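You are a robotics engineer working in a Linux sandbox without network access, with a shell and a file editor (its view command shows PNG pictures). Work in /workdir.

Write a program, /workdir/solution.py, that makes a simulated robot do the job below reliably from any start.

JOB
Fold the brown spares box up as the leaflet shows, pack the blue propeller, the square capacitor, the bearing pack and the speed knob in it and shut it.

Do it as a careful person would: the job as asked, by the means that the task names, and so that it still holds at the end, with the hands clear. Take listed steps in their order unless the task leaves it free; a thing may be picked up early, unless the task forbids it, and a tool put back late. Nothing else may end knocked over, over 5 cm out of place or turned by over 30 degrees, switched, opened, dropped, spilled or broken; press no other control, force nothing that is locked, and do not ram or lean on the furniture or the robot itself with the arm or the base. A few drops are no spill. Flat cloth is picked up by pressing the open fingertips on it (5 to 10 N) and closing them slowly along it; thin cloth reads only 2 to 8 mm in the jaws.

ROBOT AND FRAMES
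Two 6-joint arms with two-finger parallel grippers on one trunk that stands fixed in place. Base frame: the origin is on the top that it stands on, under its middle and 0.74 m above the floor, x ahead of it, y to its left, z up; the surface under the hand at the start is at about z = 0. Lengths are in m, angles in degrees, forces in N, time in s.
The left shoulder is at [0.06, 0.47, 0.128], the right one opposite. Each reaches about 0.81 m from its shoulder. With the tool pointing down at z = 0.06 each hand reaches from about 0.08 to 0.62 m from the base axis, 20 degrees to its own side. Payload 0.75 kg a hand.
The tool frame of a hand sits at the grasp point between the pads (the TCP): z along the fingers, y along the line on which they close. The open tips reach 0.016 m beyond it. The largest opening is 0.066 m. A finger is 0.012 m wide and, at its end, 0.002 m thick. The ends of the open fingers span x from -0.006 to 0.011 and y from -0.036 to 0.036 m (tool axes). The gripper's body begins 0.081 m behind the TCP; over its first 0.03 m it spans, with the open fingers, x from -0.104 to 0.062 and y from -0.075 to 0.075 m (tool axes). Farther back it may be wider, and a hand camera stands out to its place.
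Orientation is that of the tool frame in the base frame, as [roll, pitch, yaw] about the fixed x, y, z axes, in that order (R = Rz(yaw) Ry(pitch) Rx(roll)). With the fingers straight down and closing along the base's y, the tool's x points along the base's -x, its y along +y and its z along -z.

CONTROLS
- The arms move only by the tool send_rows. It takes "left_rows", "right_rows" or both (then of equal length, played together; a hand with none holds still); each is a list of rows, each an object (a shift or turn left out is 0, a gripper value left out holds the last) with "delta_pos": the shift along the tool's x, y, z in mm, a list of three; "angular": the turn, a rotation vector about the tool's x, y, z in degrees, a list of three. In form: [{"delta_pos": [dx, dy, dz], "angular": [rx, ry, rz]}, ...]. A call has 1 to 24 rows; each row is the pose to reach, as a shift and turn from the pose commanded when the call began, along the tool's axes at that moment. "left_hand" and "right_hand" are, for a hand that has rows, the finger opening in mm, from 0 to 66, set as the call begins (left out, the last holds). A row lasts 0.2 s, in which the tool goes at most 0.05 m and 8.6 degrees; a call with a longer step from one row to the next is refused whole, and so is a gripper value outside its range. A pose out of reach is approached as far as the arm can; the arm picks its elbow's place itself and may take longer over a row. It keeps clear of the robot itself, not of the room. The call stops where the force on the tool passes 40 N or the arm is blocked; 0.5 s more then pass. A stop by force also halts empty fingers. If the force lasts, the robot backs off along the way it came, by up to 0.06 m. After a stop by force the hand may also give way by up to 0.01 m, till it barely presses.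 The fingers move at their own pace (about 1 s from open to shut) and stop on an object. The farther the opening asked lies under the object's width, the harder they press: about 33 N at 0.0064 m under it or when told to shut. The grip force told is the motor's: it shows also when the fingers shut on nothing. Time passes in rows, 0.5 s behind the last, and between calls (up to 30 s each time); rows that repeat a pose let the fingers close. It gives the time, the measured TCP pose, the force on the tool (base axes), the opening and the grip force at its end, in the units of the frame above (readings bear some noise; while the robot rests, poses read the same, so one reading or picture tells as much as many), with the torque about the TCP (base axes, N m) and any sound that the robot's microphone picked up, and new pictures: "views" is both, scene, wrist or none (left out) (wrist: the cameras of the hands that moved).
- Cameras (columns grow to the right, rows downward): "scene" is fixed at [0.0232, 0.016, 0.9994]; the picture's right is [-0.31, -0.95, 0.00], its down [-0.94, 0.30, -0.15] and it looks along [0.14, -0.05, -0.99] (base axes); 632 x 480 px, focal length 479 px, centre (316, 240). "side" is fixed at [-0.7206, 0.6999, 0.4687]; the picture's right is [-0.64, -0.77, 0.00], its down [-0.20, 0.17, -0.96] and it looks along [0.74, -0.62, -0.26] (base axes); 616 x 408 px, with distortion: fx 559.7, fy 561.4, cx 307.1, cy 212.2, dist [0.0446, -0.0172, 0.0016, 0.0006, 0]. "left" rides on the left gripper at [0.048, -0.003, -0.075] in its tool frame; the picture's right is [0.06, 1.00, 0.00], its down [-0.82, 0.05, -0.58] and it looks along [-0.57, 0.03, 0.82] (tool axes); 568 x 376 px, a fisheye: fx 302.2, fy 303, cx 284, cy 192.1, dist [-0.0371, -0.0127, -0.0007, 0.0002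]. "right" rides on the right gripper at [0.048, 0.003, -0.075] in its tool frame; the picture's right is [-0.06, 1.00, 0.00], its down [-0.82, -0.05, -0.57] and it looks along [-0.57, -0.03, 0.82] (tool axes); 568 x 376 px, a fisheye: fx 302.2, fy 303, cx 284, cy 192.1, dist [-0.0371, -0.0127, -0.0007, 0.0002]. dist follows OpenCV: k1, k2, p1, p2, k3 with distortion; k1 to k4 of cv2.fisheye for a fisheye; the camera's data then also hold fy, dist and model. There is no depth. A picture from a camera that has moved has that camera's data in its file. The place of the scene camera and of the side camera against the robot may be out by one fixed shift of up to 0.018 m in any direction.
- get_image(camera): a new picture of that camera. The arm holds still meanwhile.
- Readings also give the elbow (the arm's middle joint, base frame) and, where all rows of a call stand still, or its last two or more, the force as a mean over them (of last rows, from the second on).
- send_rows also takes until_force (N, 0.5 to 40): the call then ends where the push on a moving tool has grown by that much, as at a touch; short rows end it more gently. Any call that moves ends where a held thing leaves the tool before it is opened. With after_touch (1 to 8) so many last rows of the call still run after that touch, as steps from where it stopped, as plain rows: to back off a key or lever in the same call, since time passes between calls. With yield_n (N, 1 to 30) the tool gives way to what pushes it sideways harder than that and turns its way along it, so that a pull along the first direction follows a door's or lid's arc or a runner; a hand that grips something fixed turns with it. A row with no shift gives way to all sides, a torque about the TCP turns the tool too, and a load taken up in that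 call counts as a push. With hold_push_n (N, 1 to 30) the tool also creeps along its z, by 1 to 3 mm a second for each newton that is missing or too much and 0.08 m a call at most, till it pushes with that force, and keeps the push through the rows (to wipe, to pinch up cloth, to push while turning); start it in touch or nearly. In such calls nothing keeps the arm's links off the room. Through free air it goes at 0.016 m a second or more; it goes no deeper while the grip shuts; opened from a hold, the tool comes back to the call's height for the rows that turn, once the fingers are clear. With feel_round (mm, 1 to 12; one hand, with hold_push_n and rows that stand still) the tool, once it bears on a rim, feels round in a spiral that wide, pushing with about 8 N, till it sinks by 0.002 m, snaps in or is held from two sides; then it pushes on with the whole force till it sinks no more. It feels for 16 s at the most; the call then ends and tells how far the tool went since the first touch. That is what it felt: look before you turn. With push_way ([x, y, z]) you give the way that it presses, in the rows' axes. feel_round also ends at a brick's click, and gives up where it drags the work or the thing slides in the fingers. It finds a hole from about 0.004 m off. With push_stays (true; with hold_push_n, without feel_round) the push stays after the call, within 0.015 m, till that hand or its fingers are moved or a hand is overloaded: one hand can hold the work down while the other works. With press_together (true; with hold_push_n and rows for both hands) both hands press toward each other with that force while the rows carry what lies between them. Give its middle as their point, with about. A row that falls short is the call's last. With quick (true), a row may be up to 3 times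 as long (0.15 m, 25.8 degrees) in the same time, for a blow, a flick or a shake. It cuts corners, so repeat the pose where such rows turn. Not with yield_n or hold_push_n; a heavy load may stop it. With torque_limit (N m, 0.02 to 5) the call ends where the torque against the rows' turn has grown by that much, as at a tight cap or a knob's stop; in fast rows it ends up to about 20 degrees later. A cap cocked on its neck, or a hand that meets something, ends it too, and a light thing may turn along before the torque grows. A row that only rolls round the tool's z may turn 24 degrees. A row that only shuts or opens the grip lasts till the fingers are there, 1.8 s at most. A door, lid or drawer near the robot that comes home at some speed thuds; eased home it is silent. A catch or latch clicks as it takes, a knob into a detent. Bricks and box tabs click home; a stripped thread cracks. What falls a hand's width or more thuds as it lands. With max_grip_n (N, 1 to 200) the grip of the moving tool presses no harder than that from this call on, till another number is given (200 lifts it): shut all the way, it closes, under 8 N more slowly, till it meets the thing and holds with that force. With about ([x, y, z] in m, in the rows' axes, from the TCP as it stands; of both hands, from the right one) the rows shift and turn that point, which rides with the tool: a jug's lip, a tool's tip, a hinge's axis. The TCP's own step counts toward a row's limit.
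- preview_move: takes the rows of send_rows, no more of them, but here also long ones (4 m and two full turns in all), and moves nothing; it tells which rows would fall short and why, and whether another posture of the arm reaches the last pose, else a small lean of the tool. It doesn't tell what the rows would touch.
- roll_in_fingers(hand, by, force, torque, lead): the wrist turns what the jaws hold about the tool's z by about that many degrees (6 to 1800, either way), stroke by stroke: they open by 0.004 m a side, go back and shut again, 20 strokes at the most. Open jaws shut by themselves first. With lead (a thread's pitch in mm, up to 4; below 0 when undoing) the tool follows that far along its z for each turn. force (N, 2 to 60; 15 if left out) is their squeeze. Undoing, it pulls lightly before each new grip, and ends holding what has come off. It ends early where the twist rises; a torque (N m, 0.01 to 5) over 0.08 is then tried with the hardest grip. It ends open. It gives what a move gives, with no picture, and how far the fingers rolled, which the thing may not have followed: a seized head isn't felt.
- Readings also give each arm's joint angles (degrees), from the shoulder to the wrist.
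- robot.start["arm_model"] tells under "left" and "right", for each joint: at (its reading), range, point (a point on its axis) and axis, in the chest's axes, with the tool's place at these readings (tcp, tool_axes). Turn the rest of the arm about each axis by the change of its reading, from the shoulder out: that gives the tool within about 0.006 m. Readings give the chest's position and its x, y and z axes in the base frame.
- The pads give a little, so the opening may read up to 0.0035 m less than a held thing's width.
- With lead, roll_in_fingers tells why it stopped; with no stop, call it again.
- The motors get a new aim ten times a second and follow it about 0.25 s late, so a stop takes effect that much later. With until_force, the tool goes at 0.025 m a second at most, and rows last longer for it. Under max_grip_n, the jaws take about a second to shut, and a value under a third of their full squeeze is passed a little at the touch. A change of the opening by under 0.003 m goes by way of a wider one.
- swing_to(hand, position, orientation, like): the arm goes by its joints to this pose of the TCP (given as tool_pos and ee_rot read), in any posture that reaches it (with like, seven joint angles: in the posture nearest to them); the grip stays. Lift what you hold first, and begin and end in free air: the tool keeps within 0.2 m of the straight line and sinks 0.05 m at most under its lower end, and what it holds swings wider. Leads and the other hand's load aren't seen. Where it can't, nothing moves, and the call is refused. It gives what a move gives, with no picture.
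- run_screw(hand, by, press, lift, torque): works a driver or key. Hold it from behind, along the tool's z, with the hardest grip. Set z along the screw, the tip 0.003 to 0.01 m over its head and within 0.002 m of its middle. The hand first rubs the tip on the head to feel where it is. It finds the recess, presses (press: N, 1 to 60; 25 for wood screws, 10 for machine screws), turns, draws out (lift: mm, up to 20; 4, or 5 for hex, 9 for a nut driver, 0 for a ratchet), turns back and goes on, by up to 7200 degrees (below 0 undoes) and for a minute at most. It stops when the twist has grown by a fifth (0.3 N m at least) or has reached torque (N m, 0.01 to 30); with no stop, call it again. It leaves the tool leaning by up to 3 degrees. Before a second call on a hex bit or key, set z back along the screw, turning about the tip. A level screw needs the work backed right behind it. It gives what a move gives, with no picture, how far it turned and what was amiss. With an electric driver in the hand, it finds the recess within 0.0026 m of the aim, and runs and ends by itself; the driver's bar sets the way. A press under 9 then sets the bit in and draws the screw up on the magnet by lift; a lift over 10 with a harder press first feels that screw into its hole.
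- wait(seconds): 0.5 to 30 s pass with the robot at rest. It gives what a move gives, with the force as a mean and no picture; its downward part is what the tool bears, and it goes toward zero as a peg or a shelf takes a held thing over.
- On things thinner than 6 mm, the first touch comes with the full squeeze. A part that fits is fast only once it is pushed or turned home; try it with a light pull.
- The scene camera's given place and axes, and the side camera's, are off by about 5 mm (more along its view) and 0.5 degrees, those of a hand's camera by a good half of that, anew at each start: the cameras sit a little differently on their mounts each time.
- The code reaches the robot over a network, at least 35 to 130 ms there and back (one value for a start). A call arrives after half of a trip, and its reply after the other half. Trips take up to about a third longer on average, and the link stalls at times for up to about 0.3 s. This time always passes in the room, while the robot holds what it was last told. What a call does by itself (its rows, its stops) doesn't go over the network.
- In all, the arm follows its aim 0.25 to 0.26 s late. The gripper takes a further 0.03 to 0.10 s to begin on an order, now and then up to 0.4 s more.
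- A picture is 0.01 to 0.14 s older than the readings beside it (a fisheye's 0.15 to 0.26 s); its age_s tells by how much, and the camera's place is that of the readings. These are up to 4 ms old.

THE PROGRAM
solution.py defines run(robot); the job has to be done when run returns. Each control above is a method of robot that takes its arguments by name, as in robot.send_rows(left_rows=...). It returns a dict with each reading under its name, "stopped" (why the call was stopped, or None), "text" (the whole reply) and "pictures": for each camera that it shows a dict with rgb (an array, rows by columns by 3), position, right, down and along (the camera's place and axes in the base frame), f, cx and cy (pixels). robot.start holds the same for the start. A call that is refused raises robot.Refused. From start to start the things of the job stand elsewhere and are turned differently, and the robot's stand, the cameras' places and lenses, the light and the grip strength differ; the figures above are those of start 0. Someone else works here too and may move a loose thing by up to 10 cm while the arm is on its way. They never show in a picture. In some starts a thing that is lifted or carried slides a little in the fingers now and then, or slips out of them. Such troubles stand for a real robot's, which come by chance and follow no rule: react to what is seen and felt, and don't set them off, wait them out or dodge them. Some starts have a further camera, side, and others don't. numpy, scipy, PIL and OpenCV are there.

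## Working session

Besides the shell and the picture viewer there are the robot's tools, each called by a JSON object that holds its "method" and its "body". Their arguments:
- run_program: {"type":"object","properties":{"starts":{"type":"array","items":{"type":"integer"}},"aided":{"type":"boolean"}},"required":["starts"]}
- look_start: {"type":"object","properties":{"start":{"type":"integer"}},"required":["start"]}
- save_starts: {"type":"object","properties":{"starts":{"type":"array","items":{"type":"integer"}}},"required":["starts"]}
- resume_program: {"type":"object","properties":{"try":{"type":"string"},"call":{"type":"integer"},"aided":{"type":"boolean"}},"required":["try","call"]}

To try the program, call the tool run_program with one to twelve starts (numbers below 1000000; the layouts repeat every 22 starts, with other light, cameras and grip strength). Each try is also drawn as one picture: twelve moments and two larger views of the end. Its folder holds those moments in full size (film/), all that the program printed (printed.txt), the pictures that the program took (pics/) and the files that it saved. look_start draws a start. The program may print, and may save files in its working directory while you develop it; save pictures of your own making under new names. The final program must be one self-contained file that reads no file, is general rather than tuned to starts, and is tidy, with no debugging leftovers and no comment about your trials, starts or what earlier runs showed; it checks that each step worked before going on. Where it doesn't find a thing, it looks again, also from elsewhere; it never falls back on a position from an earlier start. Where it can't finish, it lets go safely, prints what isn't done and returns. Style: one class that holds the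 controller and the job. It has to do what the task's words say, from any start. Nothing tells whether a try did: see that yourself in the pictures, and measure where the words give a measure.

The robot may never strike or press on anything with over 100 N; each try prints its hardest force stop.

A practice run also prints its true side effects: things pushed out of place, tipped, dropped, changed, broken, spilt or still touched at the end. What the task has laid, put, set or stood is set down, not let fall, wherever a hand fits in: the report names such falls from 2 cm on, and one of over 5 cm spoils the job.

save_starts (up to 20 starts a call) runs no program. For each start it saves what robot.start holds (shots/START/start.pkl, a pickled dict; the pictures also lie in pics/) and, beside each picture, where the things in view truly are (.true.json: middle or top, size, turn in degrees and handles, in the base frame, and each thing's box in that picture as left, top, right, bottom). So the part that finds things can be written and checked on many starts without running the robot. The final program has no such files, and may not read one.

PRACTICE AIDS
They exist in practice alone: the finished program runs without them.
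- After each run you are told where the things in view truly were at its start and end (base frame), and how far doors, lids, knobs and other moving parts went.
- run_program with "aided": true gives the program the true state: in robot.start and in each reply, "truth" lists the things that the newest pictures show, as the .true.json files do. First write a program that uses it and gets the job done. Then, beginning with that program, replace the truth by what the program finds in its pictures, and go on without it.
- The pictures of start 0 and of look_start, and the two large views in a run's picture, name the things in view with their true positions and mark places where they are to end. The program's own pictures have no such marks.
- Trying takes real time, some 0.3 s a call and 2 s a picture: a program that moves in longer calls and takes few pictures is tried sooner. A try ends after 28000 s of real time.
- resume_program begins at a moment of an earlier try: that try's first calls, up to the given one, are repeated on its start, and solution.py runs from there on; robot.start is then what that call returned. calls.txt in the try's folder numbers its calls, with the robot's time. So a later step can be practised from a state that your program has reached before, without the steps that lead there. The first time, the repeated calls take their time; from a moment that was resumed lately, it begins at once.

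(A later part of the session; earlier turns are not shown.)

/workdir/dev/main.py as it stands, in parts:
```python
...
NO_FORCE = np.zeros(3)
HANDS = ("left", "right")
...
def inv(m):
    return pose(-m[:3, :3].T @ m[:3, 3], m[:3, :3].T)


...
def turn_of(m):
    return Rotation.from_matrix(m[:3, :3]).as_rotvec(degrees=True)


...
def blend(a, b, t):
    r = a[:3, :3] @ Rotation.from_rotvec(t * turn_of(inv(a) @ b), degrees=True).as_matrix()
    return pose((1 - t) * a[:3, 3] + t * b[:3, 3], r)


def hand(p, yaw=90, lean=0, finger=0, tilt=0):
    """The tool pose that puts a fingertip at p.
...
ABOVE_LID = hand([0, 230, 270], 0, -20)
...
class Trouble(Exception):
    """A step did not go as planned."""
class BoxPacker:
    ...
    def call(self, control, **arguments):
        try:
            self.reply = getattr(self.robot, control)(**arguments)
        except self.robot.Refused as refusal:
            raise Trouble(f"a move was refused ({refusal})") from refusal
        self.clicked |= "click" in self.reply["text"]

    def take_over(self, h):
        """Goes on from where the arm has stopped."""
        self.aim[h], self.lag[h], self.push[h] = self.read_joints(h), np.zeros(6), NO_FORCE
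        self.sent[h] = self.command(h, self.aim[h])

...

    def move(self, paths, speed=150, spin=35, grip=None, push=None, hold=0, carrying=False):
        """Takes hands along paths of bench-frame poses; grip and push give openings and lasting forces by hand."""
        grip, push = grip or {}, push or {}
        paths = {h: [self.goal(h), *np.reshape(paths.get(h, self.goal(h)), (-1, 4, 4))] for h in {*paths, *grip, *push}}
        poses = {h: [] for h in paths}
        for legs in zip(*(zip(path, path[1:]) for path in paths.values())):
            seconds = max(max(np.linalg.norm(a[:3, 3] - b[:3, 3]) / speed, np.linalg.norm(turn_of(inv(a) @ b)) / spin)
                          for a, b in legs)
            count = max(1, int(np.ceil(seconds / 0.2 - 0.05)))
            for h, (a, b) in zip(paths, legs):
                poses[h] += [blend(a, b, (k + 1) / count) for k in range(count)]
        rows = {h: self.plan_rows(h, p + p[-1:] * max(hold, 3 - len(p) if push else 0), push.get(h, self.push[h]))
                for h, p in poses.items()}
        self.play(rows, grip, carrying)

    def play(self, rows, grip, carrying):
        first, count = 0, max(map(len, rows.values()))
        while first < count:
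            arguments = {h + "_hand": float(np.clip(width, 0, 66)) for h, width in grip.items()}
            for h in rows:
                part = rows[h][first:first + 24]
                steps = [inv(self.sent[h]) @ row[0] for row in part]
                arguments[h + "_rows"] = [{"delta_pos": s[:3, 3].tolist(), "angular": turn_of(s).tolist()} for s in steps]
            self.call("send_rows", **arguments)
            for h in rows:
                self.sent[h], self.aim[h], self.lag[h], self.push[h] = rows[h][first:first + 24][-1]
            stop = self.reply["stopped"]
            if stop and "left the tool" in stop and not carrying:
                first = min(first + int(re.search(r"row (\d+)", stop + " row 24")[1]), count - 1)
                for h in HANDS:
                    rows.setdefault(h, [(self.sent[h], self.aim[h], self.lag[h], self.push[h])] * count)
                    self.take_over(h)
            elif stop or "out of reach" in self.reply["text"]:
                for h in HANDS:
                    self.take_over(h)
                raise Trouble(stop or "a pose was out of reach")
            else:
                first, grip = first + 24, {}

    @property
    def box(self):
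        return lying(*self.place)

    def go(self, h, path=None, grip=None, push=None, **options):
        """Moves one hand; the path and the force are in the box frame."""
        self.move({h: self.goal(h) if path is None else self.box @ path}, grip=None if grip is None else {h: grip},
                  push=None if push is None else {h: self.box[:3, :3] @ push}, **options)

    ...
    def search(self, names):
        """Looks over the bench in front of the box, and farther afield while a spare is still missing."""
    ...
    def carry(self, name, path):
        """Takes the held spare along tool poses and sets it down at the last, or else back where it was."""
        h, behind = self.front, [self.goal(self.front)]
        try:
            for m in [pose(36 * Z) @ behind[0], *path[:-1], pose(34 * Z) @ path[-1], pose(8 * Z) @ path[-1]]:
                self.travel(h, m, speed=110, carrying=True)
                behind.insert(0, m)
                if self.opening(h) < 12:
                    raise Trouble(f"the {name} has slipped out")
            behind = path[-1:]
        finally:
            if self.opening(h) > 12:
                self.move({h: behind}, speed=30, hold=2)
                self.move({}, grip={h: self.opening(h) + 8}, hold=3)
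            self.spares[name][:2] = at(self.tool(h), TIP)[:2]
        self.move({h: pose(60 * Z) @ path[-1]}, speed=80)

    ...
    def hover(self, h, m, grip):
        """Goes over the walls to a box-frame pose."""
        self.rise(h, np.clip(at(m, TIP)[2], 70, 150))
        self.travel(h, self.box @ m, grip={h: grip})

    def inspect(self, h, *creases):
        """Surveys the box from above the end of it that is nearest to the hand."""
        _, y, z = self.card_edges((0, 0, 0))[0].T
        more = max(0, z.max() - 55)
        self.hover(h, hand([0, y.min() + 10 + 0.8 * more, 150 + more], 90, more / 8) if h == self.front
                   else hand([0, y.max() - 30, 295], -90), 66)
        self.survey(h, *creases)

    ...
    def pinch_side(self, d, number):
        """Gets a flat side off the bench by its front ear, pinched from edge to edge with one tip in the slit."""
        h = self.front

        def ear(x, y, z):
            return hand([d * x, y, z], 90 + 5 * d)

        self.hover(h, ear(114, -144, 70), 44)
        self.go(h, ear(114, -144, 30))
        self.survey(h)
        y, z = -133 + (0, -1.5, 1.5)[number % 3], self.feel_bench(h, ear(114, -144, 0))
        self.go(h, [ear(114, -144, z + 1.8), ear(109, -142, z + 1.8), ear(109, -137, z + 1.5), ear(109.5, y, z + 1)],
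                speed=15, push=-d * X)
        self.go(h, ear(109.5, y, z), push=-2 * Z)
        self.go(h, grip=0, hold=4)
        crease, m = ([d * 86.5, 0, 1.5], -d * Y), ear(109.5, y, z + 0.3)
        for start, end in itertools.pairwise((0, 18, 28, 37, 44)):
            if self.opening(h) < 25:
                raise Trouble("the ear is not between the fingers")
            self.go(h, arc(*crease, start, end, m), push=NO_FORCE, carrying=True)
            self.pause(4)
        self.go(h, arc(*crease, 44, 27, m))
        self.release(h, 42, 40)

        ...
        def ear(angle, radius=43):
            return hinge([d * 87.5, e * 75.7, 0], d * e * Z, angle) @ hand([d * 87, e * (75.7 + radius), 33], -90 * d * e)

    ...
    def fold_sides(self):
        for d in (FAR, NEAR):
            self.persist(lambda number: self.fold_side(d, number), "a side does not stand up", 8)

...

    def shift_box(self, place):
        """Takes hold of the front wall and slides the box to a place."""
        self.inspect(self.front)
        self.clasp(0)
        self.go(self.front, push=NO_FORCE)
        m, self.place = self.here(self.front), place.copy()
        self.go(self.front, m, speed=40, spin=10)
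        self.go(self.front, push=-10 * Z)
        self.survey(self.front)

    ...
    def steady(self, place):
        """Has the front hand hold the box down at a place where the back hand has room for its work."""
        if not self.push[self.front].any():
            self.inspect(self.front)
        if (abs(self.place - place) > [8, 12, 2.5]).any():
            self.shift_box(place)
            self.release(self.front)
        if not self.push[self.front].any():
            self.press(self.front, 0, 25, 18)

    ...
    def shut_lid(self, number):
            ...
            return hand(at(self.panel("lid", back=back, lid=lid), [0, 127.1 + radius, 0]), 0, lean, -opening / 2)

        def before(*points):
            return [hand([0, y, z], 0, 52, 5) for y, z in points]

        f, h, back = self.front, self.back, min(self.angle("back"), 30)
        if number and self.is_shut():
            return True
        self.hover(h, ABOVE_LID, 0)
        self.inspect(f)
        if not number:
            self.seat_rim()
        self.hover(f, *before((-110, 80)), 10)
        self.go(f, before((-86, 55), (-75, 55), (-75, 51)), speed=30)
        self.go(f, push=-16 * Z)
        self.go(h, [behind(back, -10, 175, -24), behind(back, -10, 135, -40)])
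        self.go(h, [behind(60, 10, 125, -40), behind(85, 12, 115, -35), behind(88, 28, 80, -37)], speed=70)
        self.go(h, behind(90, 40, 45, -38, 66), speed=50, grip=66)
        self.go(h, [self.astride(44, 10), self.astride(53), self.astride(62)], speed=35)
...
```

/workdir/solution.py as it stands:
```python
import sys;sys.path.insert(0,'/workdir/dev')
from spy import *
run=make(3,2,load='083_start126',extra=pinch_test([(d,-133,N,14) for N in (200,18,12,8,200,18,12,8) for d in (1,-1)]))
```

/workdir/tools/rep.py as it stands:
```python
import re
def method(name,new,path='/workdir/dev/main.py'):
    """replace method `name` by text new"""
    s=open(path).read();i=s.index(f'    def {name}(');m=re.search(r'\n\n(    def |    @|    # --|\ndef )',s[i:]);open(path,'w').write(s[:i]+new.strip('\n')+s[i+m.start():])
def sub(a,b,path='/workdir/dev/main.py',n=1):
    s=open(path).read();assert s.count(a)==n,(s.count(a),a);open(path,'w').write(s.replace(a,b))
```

```bash
cd /workdir && cat > /tmp/e6.py <<'EOF'
from rep import *
method('play','''    def play(self, rows, grip, carrying):
        while any(rows.values()):
            arguments = {h + "_hand": float(np.clip(width, 0, 66)) for h, width in grip.items()}
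            for h in rows:
                steps = [inv(self.sent[h]) @ row[0] for row in rows[h][:24]]
                arguments[h + "_rows"] = [{"delta_pos": s[:3, 3].tolist(), "angular": turn_of(s).tolist()} for s in steps]
            self.call("send_rows", **arguments)
            for h in rows:
                self.sent[h], self.aim[h], self.lag[h], self.push[h] = rows[h][:24][-1]
            stop = self.reply["stopped"] or ""
            slipped = "left the tool" in stop
            if slipped and not carrying:
                rows = self.rows_left(rows, int(re.search(r"row (\\d+)", stop + " row 24")[1]))
            elif stop or "out of reach" in self.reply["text"]:
                for h in HANDS:
                    self.take_over(h)
                raise Trouble(f"the {carrying} has slipped out" if slipped else stop or "a pose was out of reach")
            else:
                rows, grip = {h: rows[h][24:] for h in rows}, {}

    def rows_left(self, rows, done):
        """The rows that remain after a stop, led into from where the stop has left both hands."""
        count, left = max(map(len, rows.values())), {}
        for h in HANDS:
            rest = rows.get(h, [(self.sent[h], self.aim[h], self.lag[h], self.push[h])] * count)[min(done, count - 1):]
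            self.take_over(h)
            left[h] = [(blend(self.sent[h], rest[0][0], t), *rest[0][1:]) for t in (0.25, 0.5, 0.75)] + rest
        return left
''')
sub('''hold=0, carrying=False):
        """Takes hands along paths of bench-frame poses; grip and push give openings and lasting forces by hand."""''',
'''hold=0, carrying=None):
        """Takes hands along paths of bench-frame poses.

        grip and push give openings and lasting forces by hand; carrying names a thing that must stay in the fingers.
        """''')
sub('''        self.go(h, ear(109.5, y, z), push=-2 * Z)
        self.go(h, grip=0, hold=4)''','''        self.go(h, ear(109.5, y, z), push=-3 * Z)
        self.go(h, grip=0, hold=6)''')
sub('(0, 18, 28, 37, 44)','(0, 17, 26, 35, 44)')
sub('push=NO_FORCE, carrying=True)','push=NO_FORCE, carrying="ear")')
sub('speed=110, carrying=True)','speed=110, carrying=name)')
sub('"a side does not stand up", 8)','"a side does not stand up", 10)')
sub('''        """Gets a flat side off the bench by its front ear, pinched from edge to edge with one tip in the slit."""''',
'''        """Gets a flat side off the bench by its front ear, pinched from edge to edge with one tip in the slit.

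        The hold is slight, so the side is raised in stages, between which the crease relaxes.
        """''')
EOF
tools/py /tmp/e6.py; timeout 500 python3 tools/dry2.py 0 13 14 3 7 2>&1 | tail -20; cp dev/main.py solution.py; cp dev/main.py dev/main_v5.py
```

```text
# 14 views 11 views 24 t 1426 pics 69
    arms=1 wings:1226/turn_wing:1207/steady:1197/inspect:911/hover:905/travel:417
    arms=1 _wing:1207/steady:1199/shift_box:1149/inspect:911/hover:905/travel:417
    arms=3 rn_wing:1207/steady:1199/shift_box:1150/clasp:941/hover:905/travel:417
    table/shoulder=-1 shut_lid:1297
# 3 views 10 views 23 t 1246 pics 50
    arms=1 wings:1226/turn_wing:1207/steady:1197/inspect:911/hover:905/travel:417
    arms=1 _wing:1207/steady:1199/shift_box:1149/inspect:911/hover:905/travel:417
    arms=3 rn_wing:1207/steady:1199/shift_box:1150/clasp:941/hover:905/travel:417
    table/shoulder=-1 shut_lid:1297
# 7 views 10 views 23 t 1452 pics 73
    joint=3 position_blank:896/slide_blank:889
    arms=1 wings:1226/turn_wing:1207/steady:1197/inspect:911/hover:905/travel:417
    arms=1 _wing:1207/steady:1199/shift_box:1149/inspect:911/hover:905/travel:417
    arms=3 rn_wing:1207/steady:1199/shift_box:1150/clasp:941/hover:905/travel:417
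    table/shoulder=-1 shut_lid:1297
```

```bash
cd /workdir && grep -h "back~" runs/080_*/out.txt | grep -o "back~[0-9]* lid~[-0-9]*" | sort | uniq -c | sort -rn | head -8; B=38 timeout 500 python3 tools/dry2.py 3 13 14 2>&1 | tail; cat > /tmp/e7.py <<'EOF'
from rep import *
sub('''    def shift_box(self, place):
        """Takes hold of the front wall and slides the box to a place."""
        self.inspect(self.front)
''','''    def inspect_tray(self):
        self.hover(self.back, ABOVE_LID, 66)
        self.inspect(self.front)

    def shift_box(self, place):
        """Takes hold of the front wall and slides the box to a place."""
        self.inspect_tray()
''')
sub('''        if not self.push[self.front].any():
            self.inspect(self.front)
''','''        if not self.push[self.front].any():
            self.inspect_tray()
''')
sub('''        self.hover(h, ABOVE_LID, 0)
        self.inspect(f)
''','''        self.inspect_tray()
        self.go(h, grip=0)
''')
EOF
tools/py /tmp/e7.py; for b in 34 44 52; do B=$b timeout 500 python3 tools/dry2.py 3 13 14 2>&1 | tail; done; sed -n 1298,1303p dev/main.py; cat tools/clear.py | head -30
```

```text
      8 back~1 lid~-1
      4 back~43 lid~-5
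      4 back~42 lid~-4
      4 back~42 lid~-2
      3 back~87 lid~91
      3 back~44 lid~-5
      3 back~44 lid~-4
      3 back~44 lid~-3

# 14 t 1213 pics 33
    arms=2 wings:1226/turn_wing:1207/steady:1197/inspect:911/hover:905/travel:417
    arms=2 _wing:1207/steady:1199/shift_box:1149/inspect:911/hover:905/travel:417
    arms=11 rn_wing:1207/steady:1199/shift_box:1150/clasp:941/hover:905/travel:417
    table/shoulder=-1 shut_lid:1297

# 14 t 1227 pics 33
    table/shoulder=-1 fold_wings:1230/turn_wing:1217
    table/shoulder=-1 fold_wings:1230/turn_wing:1218
    table/shoulder=-1 shut_lid:1301

# 14 t 1227 pics 33
    table/shoulder=-1 shut_lid:1301

# 14 t 1228 pics 33
    table/shoulder=-1 shut_lid:1301
        self.hover(f, *before((-110, 80)), 10)
        self.go(f, before((-86, 55), (-75, 55), (-75, 51)), speed=30)
        self.go(f, push=-16 * Z)
        self.go(h, [behind(back, -10, 175, -24), behind(back, -10, 135, -40)])
        self.go(h, [behind(60, 10, 125, -40), behind(85, 12, 115, -35), behind(88, 28, 80, -37)], speed=70)
        self.go(h, behind(90, 40, 45, -38, 66), speed=50, grip=66)cat: tools/clear.py: No such file or directory
```

```bash
cd /workdir && cat dev/clear.py | head -24; grep -h "flap~" runs/080_*/out.txt runs/079_*/out.txt | grep -v "lid~" | grep -o "back~[0-9]* flap~[-0-9]*" | tr '\n' ';'
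```

```text
from core import *
from scipy.spatial import cKDTree
def slab(a,b,step=7):
    P=[]
    for t in np.linspace(0,1,int(abs(a[4]-b[4])/step)+2):
        x0,x1,y0,y1,z=np.array(a)*(1-t)+np.array(b)*t
        P+=[(x,y,z) for x in np.linspace(x0,x1,int((x1-x0)/step)+2) for y in np.linspace(y0,y1,int((y1-y0)/step)+2) if t in(0,1) or x in(x0,x1) or y in(y0,y1)]
    return np.array(P)
FING=np.vstack([slab((-1,7.5,0,2,16.6),(-22,20,4,24,-40)),slab((-22,20,4,24,-40),(-29,31,0,28,-62)),slab((-20,20,0,28,-62),(-20,20,0,42,-100))])
BODY=np.vstack([slab((-25,25,-52,52,-81),(-25,25,-52,52,-150),10),slab((-104,-25,-22,22,-81),(-104,-25,-22,22,-140),10),slab((30,62,-15,15,-60),(25,62,-15,15,-110),10)])
def cloud(k,h,q,w):
    M,P,_=k.chain(h,q);f=FING+[0,w/2,0];g=at(M,np.vstack([f,f*[1,-1,1],BODY]))
    line=np.vstack([np.linspace(a,b,20) for a,b in((at(M,[0,0,-150]),P[4]),(P[4],P[2]),(P[2],P[1]))])
    return g,line,min(at(M,BODY)[:,2].min(),np.linalg.norm(P[4]-P[1])-200)
POST=np.linspace([0,0,0],[-60,0,500],60)
def gaps(k,q,w):
    (a,la,za),(b,lb,zb)=[cloud(k,h,q[h],w[h]) for h in HANDS];d=lambda p,r:cKDTree(p).query(r)[0].min()
    return min(d(a,b),d(a,lb)-35,d(b,la)-35,d(la,lb)-70),min(d(a,POST),d(b,POST),d(la,POST)-35,d(lb,POST)-35)-15,min(za,zb)
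back~31 flap~78;back~30 flap~79;back~32 flap~78;back~30 flap~78;back~31 flap~79;back~30 flap~71;back~31 flap~80;back~31 flap~79;back~31 flap~78;back~31 flap~77;back~30 flap~76;back~32 flap~81;back~32 flap~80;back~32 flap~82;back~30 flap~75;back~31 flap~75;back~31 flap~76;back~31 flap~75;back~30 flap~81;back~30 flap~76;
```

```bash
cd /workdir && cp dev/main.py solution.py && cp dev/main.py dev/main_v5.py
```

```text
(no output)
```

{"method": "run_program", "body": {"starts": [142,143,144,145,146,147,148,149,150,151,152,153]}}

```text
start 142: the program ran to its end; ended at 1493 s after 941 calls; force stops 0; side effects: none; picture: runs/086_start142/film.png
truly, at the start (base frame, m): brown spares box middle [0.054, -0.152, 0.002], turned 172.0 degrees; blue propeller middle [0.315, 0.139, 0.01], turned 71.0 degrees; brown spares box inside top [0.053, -0.153, 0.003], turned 172.0 degrees; square capacitor middle [0.034, 0.203, 0.009], turned -103.0 degrees; bearing pack middle [0.193, 0.32, 0.009], turned 143.0 degrees; speed knob middle [0.099, 0.129, 0.009], turned 131.0 degrees; leaflet middle [0.506, -0.251, 0.133], turned -73.0 degrees; brown spares box left lid wing middle [0.126, -0.368, 0.002], turned to 0.0 degrees (shut 90.0, open 0.0); marker pen middle [0.53, 0.35, 0.009], turned -78.0 degrees; brown spares box left back ear middle [0.149, -0.268, 0.002], turned to 0.0 degrees (shut 90.0, open 0.0); brown spares box left side middle [0.163, -0.166, 0.002], turned to 0.0 degrees (shut 90.0, open 0.0); brown spares box lid middle [0.027, -0.351, 0.002], turned to -0.0 degrees (shut 90.0, open 0.0); desk calendar middle [0.61, 0.21, 0.065], turned -98.0 degrees
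truly, at the end (base frame, m): brown spares box middle [0.182, 0.033, 0.002], turned 177.0 degrees; blue propeller middle [0.15, 0.033, 0.013], turned 112.0 degrees; brown spares box inside top [0.182, 0.031, 0.003], turned 177.0 degrees; square capacitor middle [0.238, 0.054, 0.012], turned -3.0 degrees; bearing pack middle [0.232, 0.004, 0.012], turned 176.0 degrees; speed knob middle [0.188, 0.078, 0.012], turned 129.0 degrees; leaflet middle [0.506, -0.251, 0.133], turned -73.0 degrees; marker pen middle [0.53, 0.35, 0.009], turned -78.0 degrees; brown spares box wall top middle [0.186, 0.109, 0.05], turned to 90.6 degrees (shut 90.0, open 0.0); brown spares box left front ear middle [0.243, 0.106, 0.026], turned to 89.6 degrees (shut 90.0, open 0.0); brown spares box front wall middle [0.186, 0.112, 0.026], turned to 89.4 degrees (shut 90.0, open 0.0); brown spares box inner wall middle [0.185, 0.105, 0.026], turned to 88.6 degrees (shut 90.0, open 0.0); brown spares box lid flap middle [0.185, 0.101, 0.023], turned to 84.9 degrees (shut 90.0, open 0.0); brown spares box right front ear middle [0.128, 0.112, 0.026], turned to 89.6 degrees (shut 90.0, open 0.0); brown spares box left back ear middle [0.237, -0.045, 0.026], turned to 91.4 degrees (shut 90.0, open 0.0); brown spares box back wall middle [0.177, -0.047, 0.026], turned to 87.7 degrees (shut 90.0, open 0.0)
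truly, parts that move: brown spares box left lid wing turns from 90 (shut) to 0 (open) degrees: 0 at the start, -0.6 to 152.5 on the way, 90.4 at the end; brown spares box left back ear turns from 90 (shut) to 0 (open) degrees: 0 at the start, -9.8 to 156.2 on the way, 91.4 at the end; brown spares box left side turns from 90 (shut) to 0 (open) degrees: 0 at the start, 0 to 139.3 on the way, 89.7 at the end; brown spares box lid turns from 90 (shut) to 0 (open) degrees: -0 at the start, -1.4 to 94.8 on the way, 94.8 at the end; brown spares box back wall turns from 90 (shut) to 0 (open) degrees: -0 at the start, -0.7 to 90.6 on the way, 87.7 at the end; brown spares box right lid wing turns from 90 (shut) to 0 (open) degrees: 0 at the start, 0 to 155.1 on the way, 92 at the end; brown spares box left front ear turns from 90 (shut) to 0 (open) degrees: -0 at the start, -9.9 to 158.3 on the way, 89.6 at the end; brown spares box inner wall turns from 90 (shut) to 0 (open) degrees: 0 at the start, 0 to 110.5 on the way, 88.6 at the end
Trying again, because the square capacitor is not between the fingers.
Trying again, because the ear has slipped out.
Trying again, because the ear has slipped out.

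start 143: the program ran to its end; ended at 1500 s after 927 calls; force stops 0; side effects: none; picture: runs/086_start143/film.png
truly, at the start (base frame, m): brown spares box middle [0.189, 0.066, 0.002], turned -38.0 degrees; blue propeller middle [0.007, -0.21, 0.01], turned 46.0 degrees; brown spares box inside top [0.19, 0.068, 0.003], turned -38.0 degrees; square capacitor middle [0.274, -0.307, 0.009], turned 167.0 degrees; bearing pack middle [0.151, -0.254, 0.009], turned -52.0 degrees; speed knob middle [0.28, -0.168, 0.009], turned 155.0 degrees; brown spares box lid flap middle [0.369, 0.3, 0.002], turned to 0.0 degrees (shut 90.0, open 0.0); brown spares box left lid wing middle [0.235, 0.289, 0.002], turned to 0.0 degrees (shut 90.0, open 0.0); brown spares box lid middle [0.312, 0.226, 0.002], turned to 0.0 degrees (shut 90.0, open 0.0); brown spares box right lid wing middle [0.394, 0.167, 0.002], turned to 0.0 degrees (shut 90.0, open 0.0); brown spares box right front ear middle [0.213, -0.084, 0.002], turned to -0.0 degrees (shut 90.0, open 0.0); brown spares box left back ear middle [0.165, 0.215, 0.002], turned to 0.0 degrees (shut 90.0, open 0.0); brown spares box back wall middle [0.252, 0.148, 0.002], turned to -0.0 degrees (shut 90.0, open 0.0)
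truly, at the end (base frame, m): brown spares box middle [0.184, -0.03, 0.002], turned 2.0 degrees; blue propeller middle [0.157, -0.03, 0.013], turned -4.0 degrees; brown spares box inside top [0.184, -0.029, 0.003], turned 2.0 degrees; square capacitor middle [0.24, -0.053, 0.012], turned 1.0 degrees; bearing pack middle [0.234, -0.003, 0.012], turned -177.0 degrees; speed knob middle [0.187, -0.076, 0.012], turned 156.0 degrees; brown spares box wall top middle [0.186, -0.106, 0.05], turned to 90.7 degrees (shut 90.0, open 0.0); brown spares box right front ear middle [0.244, -0.104, 0.026], turned to 89.6 degrees (shut 90.0, open 0.0); brown spares box front wall middle [0.186, -0.11, 0.026], turned to 89.4 degrees (shut 90.0, open 0.0); brown spares box inner wall middle [0.186, -0.103, 0.026], turned to 88.4 degrees (shut 90.0, open 0.0); brown spares box lid flap middle [0.186, -0.098, 0.023], turned to 84.9 degrees (shut 90.0, open 0.0); brown spares box left front ear middle [0.129, -0.108, 0.026], turned to 89.6 degrees (shut 90.0, open 0.0); brown spares box right back ear middle [0.241, 0.047, 0.026], turned to 91.2 degrees (shut 90.0, open 0.0); brown spares box back wall middle [0.181, 0.05, 0.026], turned to 87.7 degrees (shut 90.0, open 0.0)
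truly, parts that move: brown spares box lid flap turns from 90 (shut) to 0 (open) degrees: 0 at the start, -16.6 to 130.1 on the way, 84.9 at the end; brown spares box left lid wing turns from 90 (shut) to 0 (open) degrees: 0 at the start, 0 to 153.8 on the way, 91.3 at the end; brown spares box lid turns from 90 (shut) to 0 (open) degrees: 0 at the start, -2 to 94.8 on the way, 94.8 at the end; brown spares box right lid wing turns from 90 (shut) to 0 (open) degrees: 0 at the start, 0 to 153 on the way, 90.7 at the end; brown spares box right front ear turns from 90 (shut) to 0 (open) degrees: -0 at the start, -6.7 to 159.4 on the way, 89.6 at the end; brown spares box left back ear turns from 90 (shut) to 0 (open) degrees: 0 at the start, -11.7 to 157.9 on the way, 91.2 at the end; brown spares box back wall turns from 90 (shut) to 0 (open) degrees: -0 at the start, -0.6 to 90.7 on the way, 87.7 at the end; brown spares box left side turns from 90 (shut) to 0 (open) degrees: 0 at the start, 0 to 140.1 on the way, 89.7 at the end
Trying again, because the ear has slipped out.

start 144: the program ran to its end; ended at 1439 s after 878 calls; force stops 0; side effects: none; picture: runs/086_start144/film.png
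truly, at the start (base frame, m): brown spares box middle [0.237, 0.033, 0.002], turned -20.0 degrees; blue propeller middle [0.298, -0.312, 0.01], turned -142.0 degrees; brown spares box inside top [0.237, 0.034, 0.003], turned -20.0 degrees; square capacitor middle [0.099, -0.192, 0.009], turned -141.0 degrees; bearing pack middle [0.175, -0.362, 0.009], turned -109.0 degrees; speed knob middle [0.016, -0.231, 0.009], turned 165.0 degrees; brown spares box lid flap middle [0.337, 0.31, 0.002], turned to 0.0 degrees (shut 90.0, open 0.0); brown spares box lid middle [0.305, 0.222, 0.002], turned to 0.0 degrees (shut 90.0, open 0.0); brown spares box right lid wing middle [0.401, 0.191, 0.002], turned to 0.0 degrees (shut 90.0, open 0.0); brown spares box left lid wing middle [0.212, 0.259, 0.002], turned to 0.0 degrees (shut 90.0, open 0.0); brown spares box right front ear middle [0.305, -0.104, 0.002], turned to -0.0 degrees (shut 90.0, open 0.0); brown spares box inner wall middle [0.183, -0.116, 0.002], turned to 0.0 degrees (shut 90.0, open 0.0); brown spares box wall top middle [0.192, -0.09, 0.002], turned to -0.0 degrees (shut 90.0, open 0.0); brown spares box front wall middle [0.202, -0.065, 0.002], turned to -0.0 degrees (shut 90.0, open 0.0); brown spares box back wall middle [0.272, 0.13, 0.002], turned to -0.0 degrees (shut 90.0, open 0.0); brown spares box right back ear middle [0.375, 0.092, 0.002], turned to 0.0 degrees (shut 90.0, open 0.0)
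truly, at the end (base frame, m): brown spares box middle [0.184, -0.036, 0.002], turned 1.0 degrees; blue propeller middle [0.149, -0.028, 0.013], turned 115.0 degrees; brown spares box inside top [0.184, -0.035, 0.003], turned 1.0 degrees; square capacitor middle [0.239, -0.058, 0.012], turned -179.0 degrees; bearing pack middle [0.235, -0.01, 0.012], turned -179.0 degrees; speed knob middle [0.186, -0.083, 0.012], turned 167.0 degrees; brown spares box wall top middle [0.186, -0.112, 0.05], turned to 90.3 degrees (shut 90.0, open 0.0); brown spares box right front ear middle [0.243, -0.111, 0.026], turned to 89.6 degrees (shut 90.0, open 0.0); brown spares box front wall middle [0.186, -0.116, 0.026], turned to 89.4 degrees (shut 90.0, open 0.0); brown spares box inner wall middle [0.186, -0.109, 0.026], turned to 88.9 degrees (shut 90.0, open 0.0); brown spares box lid flap middle [0.186, -0.104, 0.023], turned to 85.1 degrees (shut 90.0, open 0.0); brown spares box left front ear middle [0.129, -0.114, 0.026], turned to 89.6 degrees (shut 90.0, open 0.0); brown spares box right back ear middle [0.242, 0.039, 0.026], turned to 92.6 degrees (shut 90.0, open 0.0); brown spares box back wall middle [0.182, 0.043, 0.026], turned to 87.9 degrees (shut 90.0, open 0.0)
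truly, parts that move: brown spares box lid flap turns from 90 (shut) to 0 (open) degrees: 0 at the start, -17.6 to 129.7 on the way, 85.1 at the end; brown spares box lid turns from 90 (shut) to 0 (open) degrees: 0 at the start, -3.7 to 94.6 on the way, 94.6 at the end; brown spares box right lid wing turns from 90 (shut) to 0 (open) degrees: 0 at the start, -0.2 to 155.1 on the way, 91.9 at the end; brown spares box left lid wing turns from 90 (shut) to 0 (open) degrees: 0 at the start, 0 to 155.4 on the way, 92.2 at the end; brown spares box right front ear turns from 90 (shut) to 0 (open) degrees: -0 at the start, -9.5 to 158.9 on the way, 89.6 at the end; brown spares box inner wall turns from 90 (shut) to 0 (open) degrees: 0 at the start, 0 to 109 on the way, 88.9 at the end; brown spares box wall top turns from 90 (shut) to 0 (open) degrees: -0 at the start, -0.2 to 98.9 on the way, 90.3 at the end; brown spares box front wall turns from 90 (shut) to 0 (open) degrees: -0 at the start, -0.1 to 90.6 on the way, 89.4 at the end

start 145: the program ran to its end; ended at 1434 s after 898 calls; force stops 0; side effects: none; picture: runs/086_start145/film.png
truly, at the start (base frame, m): brown spares box middle [0.219, 0.039, 0.002], turned 157.0 degrees; blue propeller middle [0.309, 0.235, 0.01], turned 41.0 degrees; brown spares box inside top [0.218, 0.037, 0.003], turned 157.0 degrees; square capacitor middle [0.184, 0.387, 0.009], turned 117.0 degrees; bearing pack middle [0.12, 0.253, 0.009], turned -4.0 degrees; speed knob middle [0.002, 0.269, 0.009], turned 91.0 degrees; brown spares box left side middle [0.321, -0.004, 0.002], turned to 0.0 degrees (shut 90.0, open 0.0); brown spares box left back ear middle [0.281, -0.099, 0.002], turned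 to 0.0 degrees (shut 90.0, open 0.0); brown spares box left front ear middle [0.362, 0.093, 0.002], turned to -0.0 degrees (shut 90.0, open 0.0); brown spares box back wall middle [0.179, -0.056, 0.002], turned to -0.0 degrees (shut 90.0, open 0.0); brown spares box front wall middle [0.259, 0.134, 0.002], turned to -0.0 degrees (shut 90.0, open 0.0); brown spares box wall top middle [0.27, 0.159, 0.002], turned to -0.0 degrees (shut 90.0, open 0.0); leaflet middle [0.518, -0.07, 0.133], turned -86.0 degrees; brown spares box inner wall middle [0.28, 0.184, 0.002], turned to -0.0 degrees (shut 90.0, open 0.0); brown spares box right side middle [0.117, 0.082, 0.002], turned to 0.0 degrees (shut 90.0, open 0.0); brown spares box left lid wing middle [0.232, -0.188, 0.002], turned to 0.0 degrees (shut 90.0, open 0.0)
truly, at the end (base frame, m): brown spares box middle [0.186, 0.028, 0.002], turned 179.0 degrees; blue propeller middle [0.153, 0.027, 0.013], turned 114.0 degrees; brown spares box inside top [0.186, 0.026, 0.003], turned 179.0 degrees; square capacitor middle [0.238, 0.05, 0.012], turned 179.0 degrees; bearing pack middle [0.236, 0.0, 0.012], turned -1.0 degrees; speed knob middle [0.188, 0.072, 0.012], turned 90.0 degrees; marker pen middle [0.53, 0.45, 0.009], turned -78.0 degrees; brown spares box wall top middle [0.187, 0.104, 0.05], turned to 90.5 degrees (shut 90.0, open 0.0); brown spares box left front ear middle [0.244, 0.103, 0.026], turned to 89.6 degrees (shut 90.0, open 0.0); brown spares box front wall middle [0.187, 0.107, 0.026], turned to 89.4 degrees (shut 90.0, open 0.0); brown spares box inner wall middle [0.187, 0.1, 0.026], turned to 88.7 degrees (shut 90.0, open 0.0); brown spares box lid flap middle [0.187, 0.096, 0.023], turned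 to 85.0 degrees (shut 90.0, open 0.0); desk calendar middle [0.61, 0.31, 0.065], turned -98.0 degrees; brown spares box right front ear middle [0.129, 0.105, 0.026], turned to 89.6 degrees (shut 90.0, open 0.0); brown spares box left back ear middle [0.244, -0.048, 0.026], turned to 91.8 degrees (shut 90.0, open 0.0); brown spares box back wall middle [0.184, -0.052, 0.026], turned to 87.8 degrees (shut 90.0, open 0.0)
truly, parts that move: brown spares box left side turns from 90 (shut) to 0 (open) degrees: 0 at the start, 0 to 140 on the way, 89.7 at the end; brown spares box left back ear turns from 90 (shut) to 0 (open) degrees: 0 at the start, -11.4 to 156.5 on the way, 91.8 at the end; brown spares box left front ear turns from 90 (shut) to 0 (open) degrees: -0 at the start, -11.4 to 157.9 on the way, 89.6 at the end; brown spares box back wall turns from 90 (shut) to 0 (open) degrees: -0 at the start, -0.6 to 90.7 on the way, 87.8 at the end; brown spares box front wall turns from 90 (shut) to 0 (open) degrees: -0 at the start, -0.1 to 90.7 on the way, 89.4 at the end; brown spares box wall top turns from 90 (shut) to 0 (open) degrees: -0 at the start, -0.3 to 98.9 on the way, 90.5 at the end; brown spares box inner wall turns from 90 (shut) to 0 (open) degrees: -0 at the start, -0 to 110.8 on the way, 88.7 at the end; brown spares box right side turns from 90 (shut) to 0 (open) degrees: 0 at the start, 0 to 141.2 on the way, 89.7 at the end

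start 146: the program ran to its end; ended at 1443 s after 910 calls; force stops 0; side effects: none; picture: runs/086_start146/film.png
truly, at the start (base frame, m): brown spares box middle [0.164, 0.018, 0.002], turned 0.0 degrees; blue propeller middle [0.086, -0.275, 0.01], turned -154.0 degrees; brown spares box inside top [0.164, 0.019, 0.003], turned 0.0 degrees; square capacitor middle [0.224, -0.311, 0.009], turned 24.0 degrees; bearing pack middle [0.316, -0.22, 0.009], turned -132.0 degrees; speed knob middle [0.283, -0.428, 0.009], turned -167.0 degrees; brown spares box inner wall middle [0.163, -0.14, 0.002], turned to 0.0 degrees (shut 90.0, open 0.0); brown spares box right front ear middle [0.274, -0.088, 0.002], turned to -0.0 degrees (shut 90.0, open 0.0); brown spares box wall top middle [0.163, -0.113, 0.002], turned to -0.0 degrees (shut 90.0, open 0.0); brown spares box lid flap middle [0.165, 0.313, 0.002], turned to 0.0 degrees (shut 90.0, open 0.0); brown spares box right lid wing middle [0.265, 0.222, 0.002], turned to 0.0 degrees (shut 90.0, open 0.0); brown spares box front wall middle [0.163, -0.085, 0.002], turned to -0.0 degrees (shut 90.0, open 0.0); brown spares box lid middle [0.165, 0.219, 0.002], turned to 0.0 degrees (shut 90.0, open 0.0); brown spares box left front ear middle [0.053, -0.087, 0.002], turned to -0.0 degrees (shut 90.0, open 0.0); brown spares box right back ear middle [0.275, 0.12, 0.002], turned to 0.0 degrees (shut 90.0, open 0.0); brown spares box right side middle [0.274, 0.017, 0.002], turned to 0.0 degrees (shut 90.0, open 0.0)
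truly, at the end (base frame, m): brown spares box middle [0.186, -0.035, 0.002], turned 1.0 degrees; blue propeller middle [0.156, -0.029, 0.013], turned 114.0 degrees; brown spares box inside top [0.186, -0.033, 0.003], turned 1.0 degrees; square capacitor middle [0.24, -0.058, 0.012], turned 1.0 degrees; bearing pack middle [0.235, -0.008, 0.012], turned -176.0 degrees; speed knob middle [0.187, -0.079, 0.012], turned -164.0 degrees; brown spares box wall top middle [0.187, -0.111, 0.05], turned to 90.5 degrees (shut 90.0, open 0.0); brown spares box right front ear middle [0.245, -0.11, 0.026], turned to 89.6 degrees (shut 90.0, open 0.0); brown spares box front wall middle [0.187, -0.114, 0.026], turned to 89.4 degrees (shut 90.0, open 0.0); brown spares box inner wall middle [0.187, -0.107, 0.026], turned to 88.7 degrees (shut 90.0, open 0.0); brown spares box lid flap middle [0.187, -0.103, 0.023], turned to 85.2 degrees (shut 90.0, open 0.0); brown spares box left front ear middle [0.13, -0.112, 0.026], turned to 89.6 degrees (shut 90.0, open 0.0); brown spares box right back ear middle [0.244, 0.04, 0.026], turned to 93.0 degrees (shut 90.0, open 0.0); brown spares box back wall middle [0.184, 0.045, 0.026], turned to 88.0 degrees (shut 90.0, open 0.0)
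truly, parts that move: brown spares box inner wall turns from 90 (shut) to 0 (open) degrees: 0 at the start, 0 to 110.8 on the way, 88.7 at the end; brown spares box right front ear turns from 90 (shut) to 0 (open) degrees: -0 at the start, -10.1 to 159.1 on the way, 89.6 at the end; brown spares box wall top turns from 90 (shut) to 0 (open) degrees: -0 at the start, -0.1 to 98.3 on the way, 90.5 at the end; brown spares box lid flap turns from 90 (shut) to 0 (open) degrees: 0 at the start, -17.6 to 127.1 on the way, 85.2 at the end; brown spares box right lid wing turns from 90 (shut) to 0 (open) degrees: 0 at the start, -0.7 to 154.3 on the way, 91.5 at the end; brown spares box front wall turns from 90 (shut) to 0 (open) degrees: -0 at the start, -0 to 90.6 on the way, 89.4 at the end; brown spares box lid turns from 90 (shut) to 0 (open) degrees: 0 at the start, -1.7 to 94.6 on the way, 94.6 at the end; brown spares box left front ear turns from 90 (shut) to 0 (open) degrees: -0 at the start, -8.4 to 158.5 on the way, 89.6 at the end
Trying again, because the ear has slipped out.
Trying again, because the blue propeller has slipped out.

start 147: the program ran to its end; ended at 1442 s after 916 calls; force stops 0; side effects: none; picture: runs/086_start147/film.png
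truly, at the start (base frame, m): brown spares box middle [0.169, 0.018, 0.002], turned 166.0 degrees; blue propeller middle [0.237, 0.228, 0.01], turned -94.0 degrees; brown spares box inside top [0.169, 0.016, 0.003], turned 166.0 degrees; square capacitor middle [0.368, 0.314, 0.009], turned -68.0 degrees; bearing pack middle [0.109, 0.307, 0.009], turned 100.0 degrees; speed knob middle [0.403, 0.221, 0.009], turned 118.0 degrees; brown spares box left side middle [0.277, -0.008, 0.002], turned to 0.0 degrees (shut 90.0, open 0.0); brown spares box left front ear middle [0.301, 0.094, 0.002], turned to -0.0 degrees (shut 90.0, open 0.0); brown spares box left back ear middle [0.252, -0.108, 0.002], turned to 0.0 degrees (shut 90.0, open 0.0); brown spares box front wall middle [0.193, 0.118, 0.002], turned to -0.0 degrees (shut 90.0, open 0.0); brown spares box back wall middle [0.145, -0.082, 0.002], turned to -0.0 degrees (shut 90.0, open 0.0); brown spares box wall top middle [0.2, 0.145, 0.002], turned to -0.0 degrees (shut 90.0, open 0.0); brown spares box inner wall middle [0.206, 0.171, 0.002], turned to -0.0 degrees (shut 90.0, open 0.0); leaflet middle [0.467, -0.189, 0.133], turned -97.0 degrees; brown spares box left lid wing middle [0.219, -0.204, 0.002], turned to 0.0 degrees (shut 90.0, open 0.0); brown spares box right side middle [0.062, 0.044, 0.002], turned to 0.0 degrees (shut 90.0, open 0.0)
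truly, at the end (base frame, m): brown spares box middle [0.184, 0.032, 0.002], turned 178.0 degrees; blue propeller middle [0.155, 0.027, 0.013], turned -4.0 degrees; brown spares box inside top [0.184, 0.03, 0.003], turned 178.0 degrees; square capacitor middle [0.24, 0.054, 0.012], turned -2.0 degrees; bearing pack middle [0.235, 0.003, 0.012], turned 178.0 degrees; speed knob middle [0.186, 0.076, 0.012], turned 116.0 degrees; leaflet middle [0.467, -0.189, 0.133], turned -97.0 degrees; marker pen middle [0.53, 0.4, 0.009], turned -78.0 degrees; brown spares box wall top middle [0.186, 0.108, 0.05], turned to 91.1 degrees (shut 90.0, open 0.0); brown spares box left front ear middle [0.243, 0.106, 0.026], turned to 89.6 degrees (shut 90.0, open 0.0); brown spares box front wall middle [0.186, 0.111, 0.026], turned to 89.4 degrees (shut 90.0, open 0.0); brown spares box inner wall middle [0.186, 0.104, 0.026], turned to 88.1 degrees (shut 90.0, open 0.0); brown spares box lid flap middle [0.186, 0.099, 0.023], turned to 84.7 degrees (shut 90.0, open 0.0); desk calendar middle [0.61, 0.26, 0.065], turned -98.0 degrees; brown spares box left back ear middle [0.241, -0.046, 0.026], turned to 89.4 degrees (shut 90.0, open 0.0); brown spares box back wall middle [0.182, -0.048, 0.026], turned to 87.5 degrees (shut 90.0, open 0.0)
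truly, parts that move: brown spares box left side turns from 90 (shut) to 0 (open) degrees: 0 at the start, 0 to 139.7 on the way, 89.7 at the end; brown spares box left front ear turns from 90 (shut) to 0 (open) degrees: -0 at the start, -10.7 to 158.7 on the way, 89.6 at the end; brown spares box left back ear turns from 90 (shut) to 0 (open) degrees: 0 at the start, -10.6 to 156 on the way, 89.4 at the end; brown spares box front wall turns from 90 (shut) to 0 (open) degrees: -0 at the start, -0.1 to 90.7 on the way, 89.4 at the end; brown spares box back wall turns from 90 (shut) to 0 (open) degrees: -0 at the start, -0.5 to 90.7 on the way, 87.5 at the end; brown spares box wall top turns from 90 (shut) to 0 (open) degrees: -0 at the start, -0.2 to 98.9 on the way, 91.1 at the end; brown spares box inner wall turns from 90 (shut) to 0 (open) degrees: -0 at the start, -0 to 111.1 on the way, 88.1 at the end; brown spares box left lid wing turns from 90 (shut) to 0 (open) degrees: 0 at the start, 0 to 153.3 on the way, 90.5 at the end
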